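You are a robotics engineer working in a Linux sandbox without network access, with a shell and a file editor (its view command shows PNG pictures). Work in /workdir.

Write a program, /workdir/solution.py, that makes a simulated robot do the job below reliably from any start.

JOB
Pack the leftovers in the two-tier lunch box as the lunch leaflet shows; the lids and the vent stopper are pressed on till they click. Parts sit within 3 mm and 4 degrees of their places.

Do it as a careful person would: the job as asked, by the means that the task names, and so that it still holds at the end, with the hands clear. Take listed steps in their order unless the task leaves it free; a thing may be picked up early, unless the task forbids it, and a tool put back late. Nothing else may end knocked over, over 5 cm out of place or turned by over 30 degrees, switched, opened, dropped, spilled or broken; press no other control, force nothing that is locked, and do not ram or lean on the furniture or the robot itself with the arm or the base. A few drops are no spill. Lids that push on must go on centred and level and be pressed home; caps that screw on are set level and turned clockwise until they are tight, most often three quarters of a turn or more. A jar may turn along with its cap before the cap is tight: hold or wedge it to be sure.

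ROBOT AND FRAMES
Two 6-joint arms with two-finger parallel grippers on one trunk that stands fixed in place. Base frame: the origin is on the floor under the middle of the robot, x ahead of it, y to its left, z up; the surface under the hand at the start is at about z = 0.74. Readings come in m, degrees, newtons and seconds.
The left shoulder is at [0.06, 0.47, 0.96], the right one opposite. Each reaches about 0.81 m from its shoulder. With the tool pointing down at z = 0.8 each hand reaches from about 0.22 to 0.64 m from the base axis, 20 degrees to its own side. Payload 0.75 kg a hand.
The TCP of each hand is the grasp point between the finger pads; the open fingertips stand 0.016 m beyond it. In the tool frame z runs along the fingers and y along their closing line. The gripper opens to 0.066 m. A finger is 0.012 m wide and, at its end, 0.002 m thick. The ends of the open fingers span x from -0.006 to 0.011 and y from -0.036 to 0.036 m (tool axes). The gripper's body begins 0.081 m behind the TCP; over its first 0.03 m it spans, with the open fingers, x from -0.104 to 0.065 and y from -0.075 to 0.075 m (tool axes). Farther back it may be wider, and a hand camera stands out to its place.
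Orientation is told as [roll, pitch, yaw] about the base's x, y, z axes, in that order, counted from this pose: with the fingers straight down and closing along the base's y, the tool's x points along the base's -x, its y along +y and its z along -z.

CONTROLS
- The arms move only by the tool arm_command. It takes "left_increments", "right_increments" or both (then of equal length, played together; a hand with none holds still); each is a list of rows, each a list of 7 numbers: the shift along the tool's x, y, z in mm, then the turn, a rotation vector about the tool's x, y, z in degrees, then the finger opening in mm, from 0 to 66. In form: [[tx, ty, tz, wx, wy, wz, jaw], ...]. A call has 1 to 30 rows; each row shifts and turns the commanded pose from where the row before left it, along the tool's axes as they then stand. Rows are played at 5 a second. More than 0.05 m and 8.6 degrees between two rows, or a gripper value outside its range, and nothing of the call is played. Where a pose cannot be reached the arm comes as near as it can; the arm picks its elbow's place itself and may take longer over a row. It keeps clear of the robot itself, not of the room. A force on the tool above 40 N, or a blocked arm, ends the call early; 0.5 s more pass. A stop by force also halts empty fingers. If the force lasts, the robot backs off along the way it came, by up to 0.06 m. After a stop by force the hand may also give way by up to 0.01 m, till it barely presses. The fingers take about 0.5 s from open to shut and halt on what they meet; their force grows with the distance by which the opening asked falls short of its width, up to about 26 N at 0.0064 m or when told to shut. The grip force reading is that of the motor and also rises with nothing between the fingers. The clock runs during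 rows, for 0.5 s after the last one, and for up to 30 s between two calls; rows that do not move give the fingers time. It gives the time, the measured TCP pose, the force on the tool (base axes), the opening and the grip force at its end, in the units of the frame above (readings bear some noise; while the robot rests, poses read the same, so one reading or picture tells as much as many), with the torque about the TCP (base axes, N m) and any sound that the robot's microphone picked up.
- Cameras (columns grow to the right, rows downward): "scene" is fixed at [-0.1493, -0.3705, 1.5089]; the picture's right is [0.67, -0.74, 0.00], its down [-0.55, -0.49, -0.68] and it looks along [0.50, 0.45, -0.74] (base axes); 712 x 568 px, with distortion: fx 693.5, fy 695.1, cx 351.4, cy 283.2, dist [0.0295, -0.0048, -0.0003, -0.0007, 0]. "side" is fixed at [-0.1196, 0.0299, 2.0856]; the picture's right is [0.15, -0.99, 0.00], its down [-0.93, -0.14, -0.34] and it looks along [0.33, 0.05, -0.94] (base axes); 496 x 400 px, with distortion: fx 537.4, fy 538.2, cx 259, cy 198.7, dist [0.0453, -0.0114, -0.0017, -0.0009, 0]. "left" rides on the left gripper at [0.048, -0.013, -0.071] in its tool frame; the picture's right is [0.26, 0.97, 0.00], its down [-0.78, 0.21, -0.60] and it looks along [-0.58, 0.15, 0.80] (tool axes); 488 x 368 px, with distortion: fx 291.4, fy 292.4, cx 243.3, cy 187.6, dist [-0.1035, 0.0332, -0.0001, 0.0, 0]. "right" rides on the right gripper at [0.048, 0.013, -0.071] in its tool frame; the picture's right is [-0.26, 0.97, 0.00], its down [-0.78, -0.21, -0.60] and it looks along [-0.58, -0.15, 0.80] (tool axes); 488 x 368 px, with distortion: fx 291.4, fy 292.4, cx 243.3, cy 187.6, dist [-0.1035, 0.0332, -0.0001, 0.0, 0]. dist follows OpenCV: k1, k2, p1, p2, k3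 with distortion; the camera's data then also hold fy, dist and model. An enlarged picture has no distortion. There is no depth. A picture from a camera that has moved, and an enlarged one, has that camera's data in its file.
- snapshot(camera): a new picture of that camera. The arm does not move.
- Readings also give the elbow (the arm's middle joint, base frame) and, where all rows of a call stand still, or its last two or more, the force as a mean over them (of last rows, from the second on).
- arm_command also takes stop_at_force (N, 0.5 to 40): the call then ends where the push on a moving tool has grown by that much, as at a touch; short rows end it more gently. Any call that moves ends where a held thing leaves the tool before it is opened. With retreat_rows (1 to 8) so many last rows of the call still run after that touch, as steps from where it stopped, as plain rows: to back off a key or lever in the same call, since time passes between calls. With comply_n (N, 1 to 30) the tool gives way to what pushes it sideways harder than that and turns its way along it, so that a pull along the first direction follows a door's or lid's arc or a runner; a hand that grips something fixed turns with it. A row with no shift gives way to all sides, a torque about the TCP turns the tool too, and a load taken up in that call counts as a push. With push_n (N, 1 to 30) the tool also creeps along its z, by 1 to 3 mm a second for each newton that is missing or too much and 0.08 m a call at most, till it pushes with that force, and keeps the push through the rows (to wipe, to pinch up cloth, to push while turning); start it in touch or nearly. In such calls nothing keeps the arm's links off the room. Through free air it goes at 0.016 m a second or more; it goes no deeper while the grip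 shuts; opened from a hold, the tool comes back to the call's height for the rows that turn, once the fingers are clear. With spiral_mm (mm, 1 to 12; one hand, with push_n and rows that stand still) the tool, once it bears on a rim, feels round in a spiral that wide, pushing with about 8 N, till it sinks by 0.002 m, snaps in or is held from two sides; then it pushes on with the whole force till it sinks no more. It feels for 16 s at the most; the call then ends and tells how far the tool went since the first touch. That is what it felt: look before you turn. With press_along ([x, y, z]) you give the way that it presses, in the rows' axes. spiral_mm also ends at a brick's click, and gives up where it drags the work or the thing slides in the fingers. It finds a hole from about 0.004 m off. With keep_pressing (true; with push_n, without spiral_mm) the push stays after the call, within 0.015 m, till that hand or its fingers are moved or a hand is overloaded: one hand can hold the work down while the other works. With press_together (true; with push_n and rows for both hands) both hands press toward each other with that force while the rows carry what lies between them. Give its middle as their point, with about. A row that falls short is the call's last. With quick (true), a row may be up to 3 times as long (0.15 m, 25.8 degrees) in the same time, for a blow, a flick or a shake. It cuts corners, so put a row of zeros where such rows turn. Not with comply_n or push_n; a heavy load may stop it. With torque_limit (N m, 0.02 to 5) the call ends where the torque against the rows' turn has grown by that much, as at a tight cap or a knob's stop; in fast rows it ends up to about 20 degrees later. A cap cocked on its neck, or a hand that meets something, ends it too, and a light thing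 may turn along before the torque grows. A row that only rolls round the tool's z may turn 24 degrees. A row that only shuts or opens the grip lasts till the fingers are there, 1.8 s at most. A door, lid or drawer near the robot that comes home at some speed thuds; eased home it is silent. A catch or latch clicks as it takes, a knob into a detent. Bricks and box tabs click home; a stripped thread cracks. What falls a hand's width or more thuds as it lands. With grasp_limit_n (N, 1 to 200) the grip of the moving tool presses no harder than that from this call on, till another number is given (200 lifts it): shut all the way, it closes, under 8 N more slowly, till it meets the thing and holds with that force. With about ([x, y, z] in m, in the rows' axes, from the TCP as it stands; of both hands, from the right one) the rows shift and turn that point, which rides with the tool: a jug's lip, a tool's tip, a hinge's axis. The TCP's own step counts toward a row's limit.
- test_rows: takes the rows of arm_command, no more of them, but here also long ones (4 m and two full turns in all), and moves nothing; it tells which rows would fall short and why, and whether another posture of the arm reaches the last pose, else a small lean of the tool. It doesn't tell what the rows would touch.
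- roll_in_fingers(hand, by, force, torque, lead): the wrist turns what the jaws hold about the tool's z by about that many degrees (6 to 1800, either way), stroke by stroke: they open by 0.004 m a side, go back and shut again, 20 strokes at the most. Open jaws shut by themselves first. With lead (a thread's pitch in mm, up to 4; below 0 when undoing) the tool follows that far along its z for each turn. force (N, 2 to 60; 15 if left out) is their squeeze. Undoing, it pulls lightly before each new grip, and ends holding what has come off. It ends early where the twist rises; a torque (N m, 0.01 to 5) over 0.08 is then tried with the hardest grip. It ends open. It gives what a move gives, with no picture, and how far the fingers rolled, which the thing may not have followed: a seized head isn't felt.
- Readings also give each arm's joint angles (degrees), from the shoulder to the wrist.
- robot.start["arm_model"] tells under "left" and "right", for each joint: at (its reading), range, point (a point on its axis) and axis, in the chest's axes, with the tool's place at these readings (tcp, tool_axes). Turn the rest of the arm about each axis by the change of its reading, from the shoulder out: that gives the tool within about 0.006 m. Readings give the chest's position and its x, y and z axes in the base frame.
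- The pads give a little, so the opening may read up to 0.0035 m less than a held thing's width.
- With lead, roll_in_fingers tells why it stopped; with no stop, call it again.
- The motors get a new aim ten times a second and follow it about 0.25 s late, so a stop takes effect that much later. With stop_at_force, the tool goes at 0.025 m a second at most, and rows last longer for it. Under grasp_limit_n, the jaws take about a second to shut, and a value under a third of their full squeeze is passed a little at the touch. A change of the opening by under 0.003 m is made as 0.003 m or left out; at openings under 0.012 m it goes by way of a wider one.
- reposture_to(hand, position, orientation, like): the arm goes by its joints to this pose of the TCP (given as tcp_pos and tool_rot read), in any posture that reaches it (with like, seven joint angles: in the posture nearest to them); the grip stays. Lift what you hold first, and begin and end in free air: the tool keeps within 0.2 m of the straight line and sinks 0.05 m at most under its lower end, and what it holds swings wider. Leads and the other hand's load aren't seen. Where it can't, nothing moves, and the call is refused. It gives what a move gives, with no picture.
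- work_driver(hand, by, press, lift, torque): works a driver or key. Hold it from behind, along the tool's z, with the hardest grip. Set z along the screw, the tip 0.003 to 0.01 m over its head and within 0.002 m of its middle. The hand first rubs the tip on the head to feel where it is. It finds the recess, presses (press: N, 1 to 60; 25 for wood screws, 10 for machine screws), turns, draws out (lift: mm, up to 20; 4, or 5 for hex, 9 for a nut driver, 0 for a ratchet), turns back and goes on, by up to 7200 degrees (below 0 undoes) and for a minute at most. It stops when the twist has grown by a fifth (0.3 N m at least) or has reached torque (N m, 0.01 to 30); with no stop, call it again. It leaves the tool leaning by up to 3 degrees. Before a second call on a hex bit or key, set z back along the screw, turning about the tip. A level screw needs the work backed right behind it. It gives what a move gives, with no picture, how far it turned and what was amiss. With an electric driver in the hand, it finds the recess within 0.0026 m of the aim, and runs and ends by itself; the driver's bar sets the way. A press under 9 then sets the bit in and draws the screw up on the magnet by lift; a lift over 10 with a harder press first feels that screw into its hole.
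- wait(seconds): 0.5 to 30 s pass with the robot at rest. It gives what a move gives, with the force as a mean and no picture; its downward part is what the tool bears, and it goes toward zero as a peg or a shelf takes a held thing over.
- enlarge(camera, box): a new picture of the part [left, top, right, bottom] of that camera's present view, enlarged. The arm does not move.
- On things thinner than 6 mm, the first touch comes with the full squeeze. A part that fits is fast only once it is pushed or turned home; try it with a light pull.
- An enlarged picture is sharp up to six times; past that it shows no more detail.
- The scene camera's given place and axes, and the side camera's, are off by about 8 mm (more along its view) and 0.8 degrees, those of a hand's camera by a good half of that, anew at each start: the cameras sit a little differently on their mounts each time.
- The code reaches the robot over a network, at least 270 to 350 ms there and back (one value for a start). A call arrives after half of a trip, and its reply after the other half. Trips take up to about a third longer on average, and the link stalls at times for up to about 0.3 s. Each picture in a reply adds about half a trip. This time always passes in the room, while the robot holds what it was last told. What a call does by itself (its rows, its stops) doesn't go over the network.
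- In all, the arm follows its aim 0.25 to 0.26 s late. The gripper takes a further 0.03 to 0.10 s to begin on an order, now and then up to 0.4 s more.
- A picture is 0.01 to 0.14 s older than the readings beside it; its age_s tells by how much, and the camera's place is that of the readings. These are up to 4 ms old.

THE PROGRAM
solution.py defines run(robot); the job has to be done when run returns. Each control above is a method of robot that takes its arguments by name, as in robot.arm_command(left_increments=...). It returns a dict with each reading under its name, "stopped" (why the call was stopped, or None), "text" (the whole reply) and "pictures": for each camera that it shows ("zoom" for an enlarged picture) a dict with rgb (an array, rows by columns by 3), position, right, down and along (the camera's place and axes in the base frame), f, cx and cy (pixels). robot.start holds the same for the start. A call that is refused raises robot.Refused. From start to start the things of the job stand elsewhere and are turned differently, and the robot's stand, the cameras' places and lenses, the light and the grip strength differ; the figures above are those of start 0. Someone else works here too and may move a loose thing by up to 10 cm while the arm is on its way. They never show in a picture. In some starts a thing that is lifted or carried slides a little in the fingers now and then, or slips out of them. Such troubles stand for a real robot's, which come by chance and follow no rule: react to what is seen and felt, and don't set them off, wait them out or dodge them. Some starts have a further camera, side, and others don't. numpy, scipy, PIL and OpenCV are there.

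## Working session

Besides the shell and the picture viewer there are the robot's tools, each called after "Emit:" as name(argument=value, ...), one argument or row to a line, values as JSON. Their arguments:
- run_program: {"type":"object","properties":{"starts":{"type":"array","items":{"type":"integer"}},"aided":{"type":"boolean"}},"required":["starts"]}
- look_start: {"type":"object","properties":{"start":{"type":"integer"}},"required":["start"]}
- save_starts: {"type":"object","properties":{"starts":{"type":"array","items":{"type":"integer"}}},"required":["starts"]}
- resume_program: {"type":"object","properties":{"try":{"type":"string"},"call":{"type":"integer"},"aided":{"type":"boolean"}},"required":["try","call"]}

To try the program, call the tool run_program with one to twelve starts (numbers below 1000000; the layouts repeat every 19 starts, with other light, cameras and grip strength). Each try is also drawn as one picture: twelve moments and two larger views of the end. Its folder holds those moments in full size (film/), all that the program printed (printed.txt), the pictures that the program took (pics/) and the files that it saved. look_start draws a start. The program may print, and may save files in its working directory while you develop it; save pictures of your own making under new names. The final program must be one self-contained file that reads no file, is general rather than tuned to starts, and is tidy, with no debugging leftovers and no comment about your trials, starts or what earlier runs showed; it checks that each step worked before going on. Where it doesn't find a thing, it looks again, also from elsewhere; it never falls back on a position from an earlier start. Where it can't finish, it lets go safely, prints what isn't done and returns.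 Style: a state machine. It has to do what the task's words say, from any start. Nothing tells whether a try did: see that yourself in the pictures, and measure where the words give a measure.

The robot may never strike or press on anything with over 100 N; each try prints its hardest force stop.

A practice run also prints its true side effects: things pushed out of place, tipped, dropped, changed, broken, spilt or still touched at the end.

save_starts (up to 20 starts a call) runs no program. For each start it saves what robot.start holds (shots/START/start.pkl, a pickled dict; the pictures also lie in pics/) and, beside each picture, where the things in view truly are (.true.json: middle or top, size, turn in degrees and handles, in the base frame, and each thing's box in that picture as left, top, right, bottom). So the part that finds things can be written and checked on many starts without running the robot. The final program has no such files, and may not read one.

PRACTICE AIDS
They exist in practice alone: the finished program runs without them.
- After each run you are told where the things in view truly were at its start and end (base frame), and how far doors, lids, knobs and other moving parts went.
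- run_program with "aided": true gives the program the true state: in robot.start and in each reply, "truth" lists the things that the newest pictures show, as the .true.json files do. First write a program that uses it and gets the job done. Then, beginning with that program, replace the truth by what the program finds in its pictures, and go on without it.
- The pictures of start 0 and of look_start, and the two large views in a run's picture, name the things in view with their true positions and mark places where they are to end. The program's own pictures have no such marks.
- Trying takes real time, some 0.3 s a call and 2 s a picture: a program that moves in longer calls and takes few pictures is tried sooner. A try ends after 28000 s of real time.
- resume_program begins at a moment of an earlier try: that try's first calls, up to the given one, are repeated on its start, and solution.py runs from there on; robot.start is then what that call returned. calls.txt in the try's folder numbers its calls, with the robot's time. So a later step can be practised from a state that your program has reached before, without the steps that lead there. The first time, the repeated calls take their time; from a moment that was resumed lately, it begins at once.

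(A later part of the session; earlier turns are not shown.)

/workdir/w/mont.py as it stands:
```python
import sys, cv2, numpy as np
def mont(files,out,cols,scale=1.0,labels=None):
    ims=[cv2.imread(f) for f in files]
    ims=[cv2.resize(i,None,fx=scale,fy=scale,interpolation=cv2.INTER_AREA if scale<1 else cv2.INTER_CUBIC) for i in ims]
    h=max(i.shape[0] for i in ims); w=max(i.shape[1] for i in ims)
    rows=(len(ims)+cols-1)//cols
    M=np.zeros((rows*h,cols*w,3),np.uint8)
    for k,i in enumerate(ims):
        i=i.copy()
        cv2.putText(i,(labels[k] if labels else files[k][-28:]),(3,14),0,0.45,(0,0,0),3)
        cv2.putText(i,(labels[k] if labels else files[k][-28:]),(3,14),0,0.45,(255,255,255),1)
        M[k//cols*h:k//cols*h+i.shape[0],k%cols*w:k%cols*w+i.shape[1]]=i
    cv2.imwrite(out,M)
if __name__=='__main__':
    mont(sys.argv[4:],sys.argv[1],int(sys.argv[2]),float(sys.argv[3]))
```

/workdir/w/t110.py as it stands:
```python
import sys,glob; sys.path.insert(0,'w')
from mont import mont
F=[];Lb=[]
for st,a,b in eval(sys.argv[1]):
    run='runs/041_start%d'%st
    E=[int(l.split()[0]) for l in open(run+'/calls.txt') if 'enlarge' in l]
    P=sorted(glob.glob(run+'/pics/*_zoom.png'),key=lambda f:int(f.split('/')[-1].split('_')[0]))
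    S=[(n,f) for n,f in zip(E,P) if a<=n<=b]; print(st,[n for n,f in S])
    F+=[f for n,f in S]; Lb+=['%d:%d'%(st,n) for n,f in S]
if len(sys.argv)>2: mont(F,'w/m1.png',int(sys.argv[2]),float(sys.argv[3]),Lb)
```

View /workdir/w/m1.png

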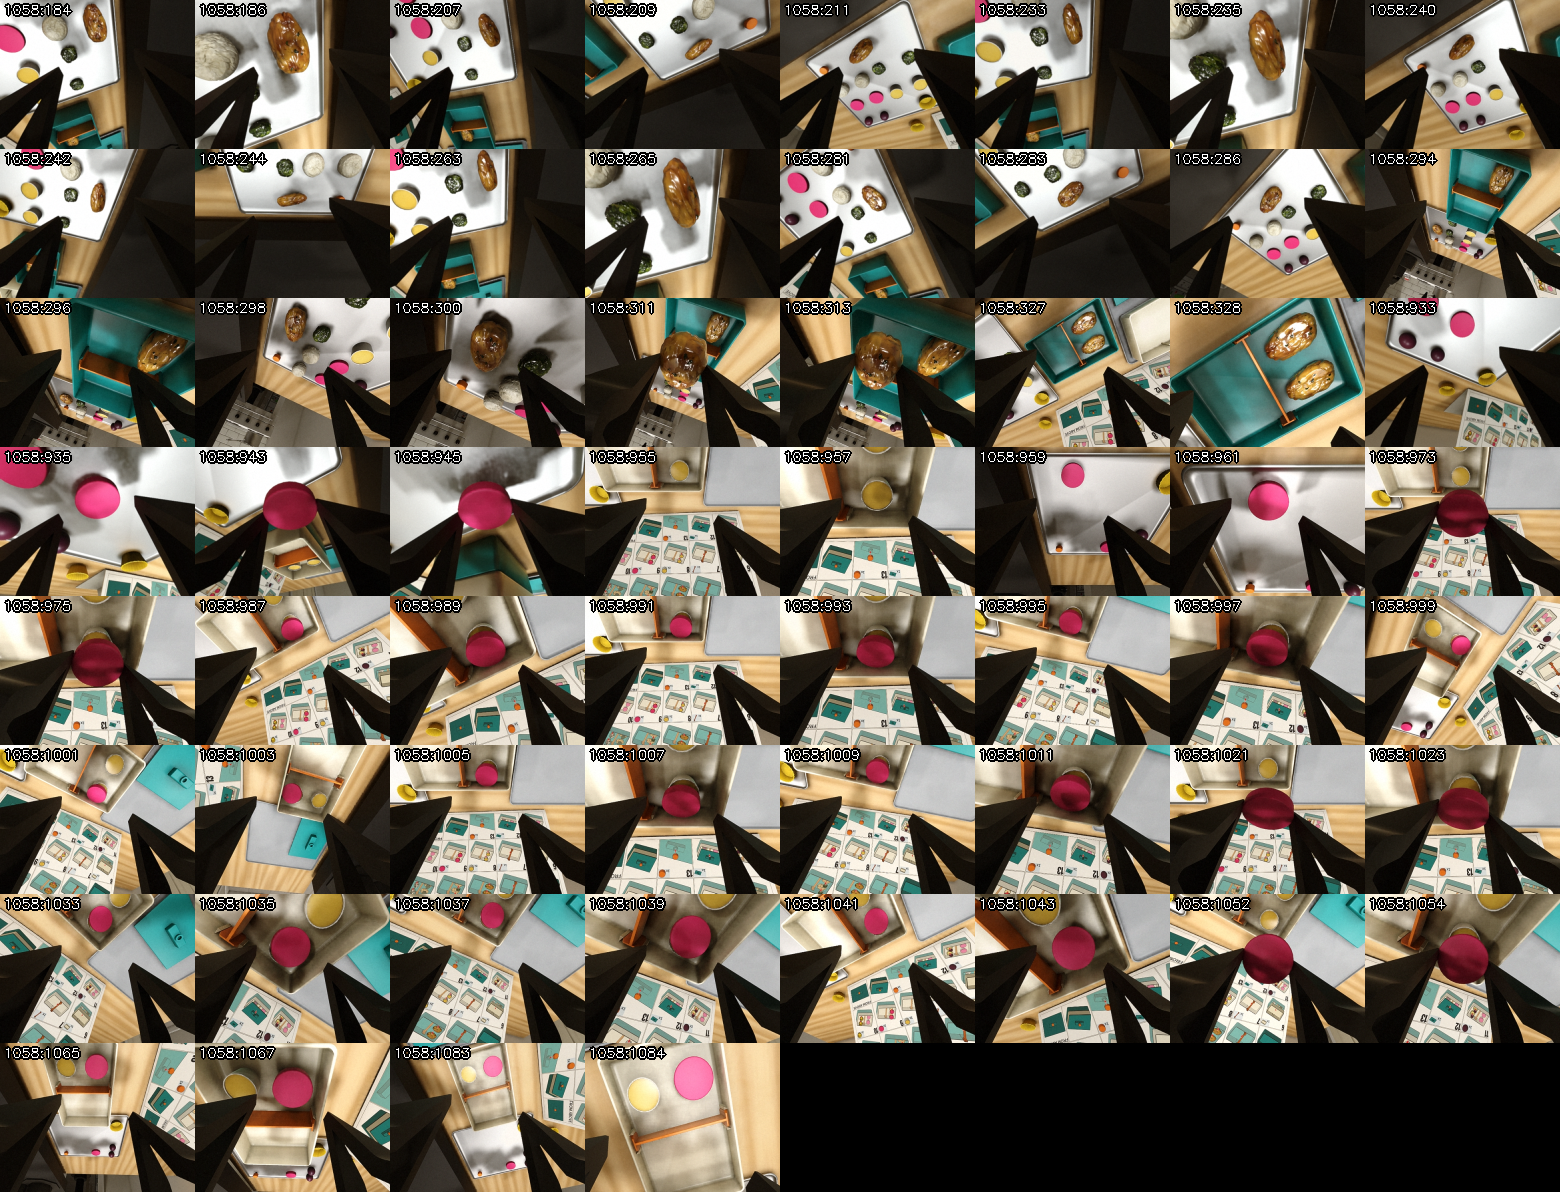

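```bash
cd /workdir && python3 w/t110.py "[(1058,1540,1558),(1058,1564,1564),(1060,841,857),(1060,895,895),(1060,904,918),(1060,925,925),(1062,350,358),(1062,370,370),(1063,405,410),(1063,420,420),(1065,497,512),(1065,523,523),(1065,1052,1072),(1065,1084,1084),(1063,53,62),(1063,89,89)]" 8 0.4
```

```text
1058 [1540, 1556, 1558]
1058 [1564]
1060 [841, 855, 857]
1060 [895]
1060 [904, 916, 918]
1060 [925]
1062 [350, 356, 358]
1062 [370]
1063 [405, 408, 410]
1063 [420]
1065 [497, 510, 512]
1065 [523]
1065 [1052, 1070, 1072]
1065 [1084]
1063 [53, 60, 62]
1063 [89]
```

View /workdir/w/m1.png

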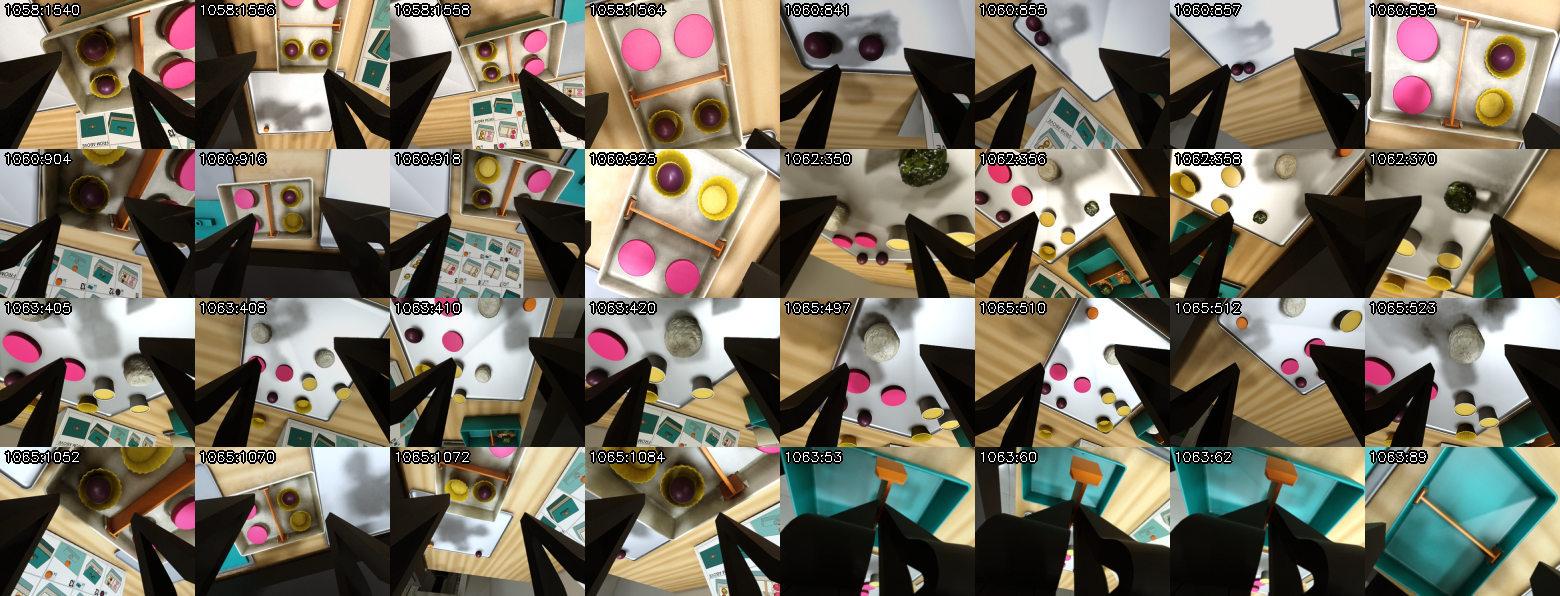

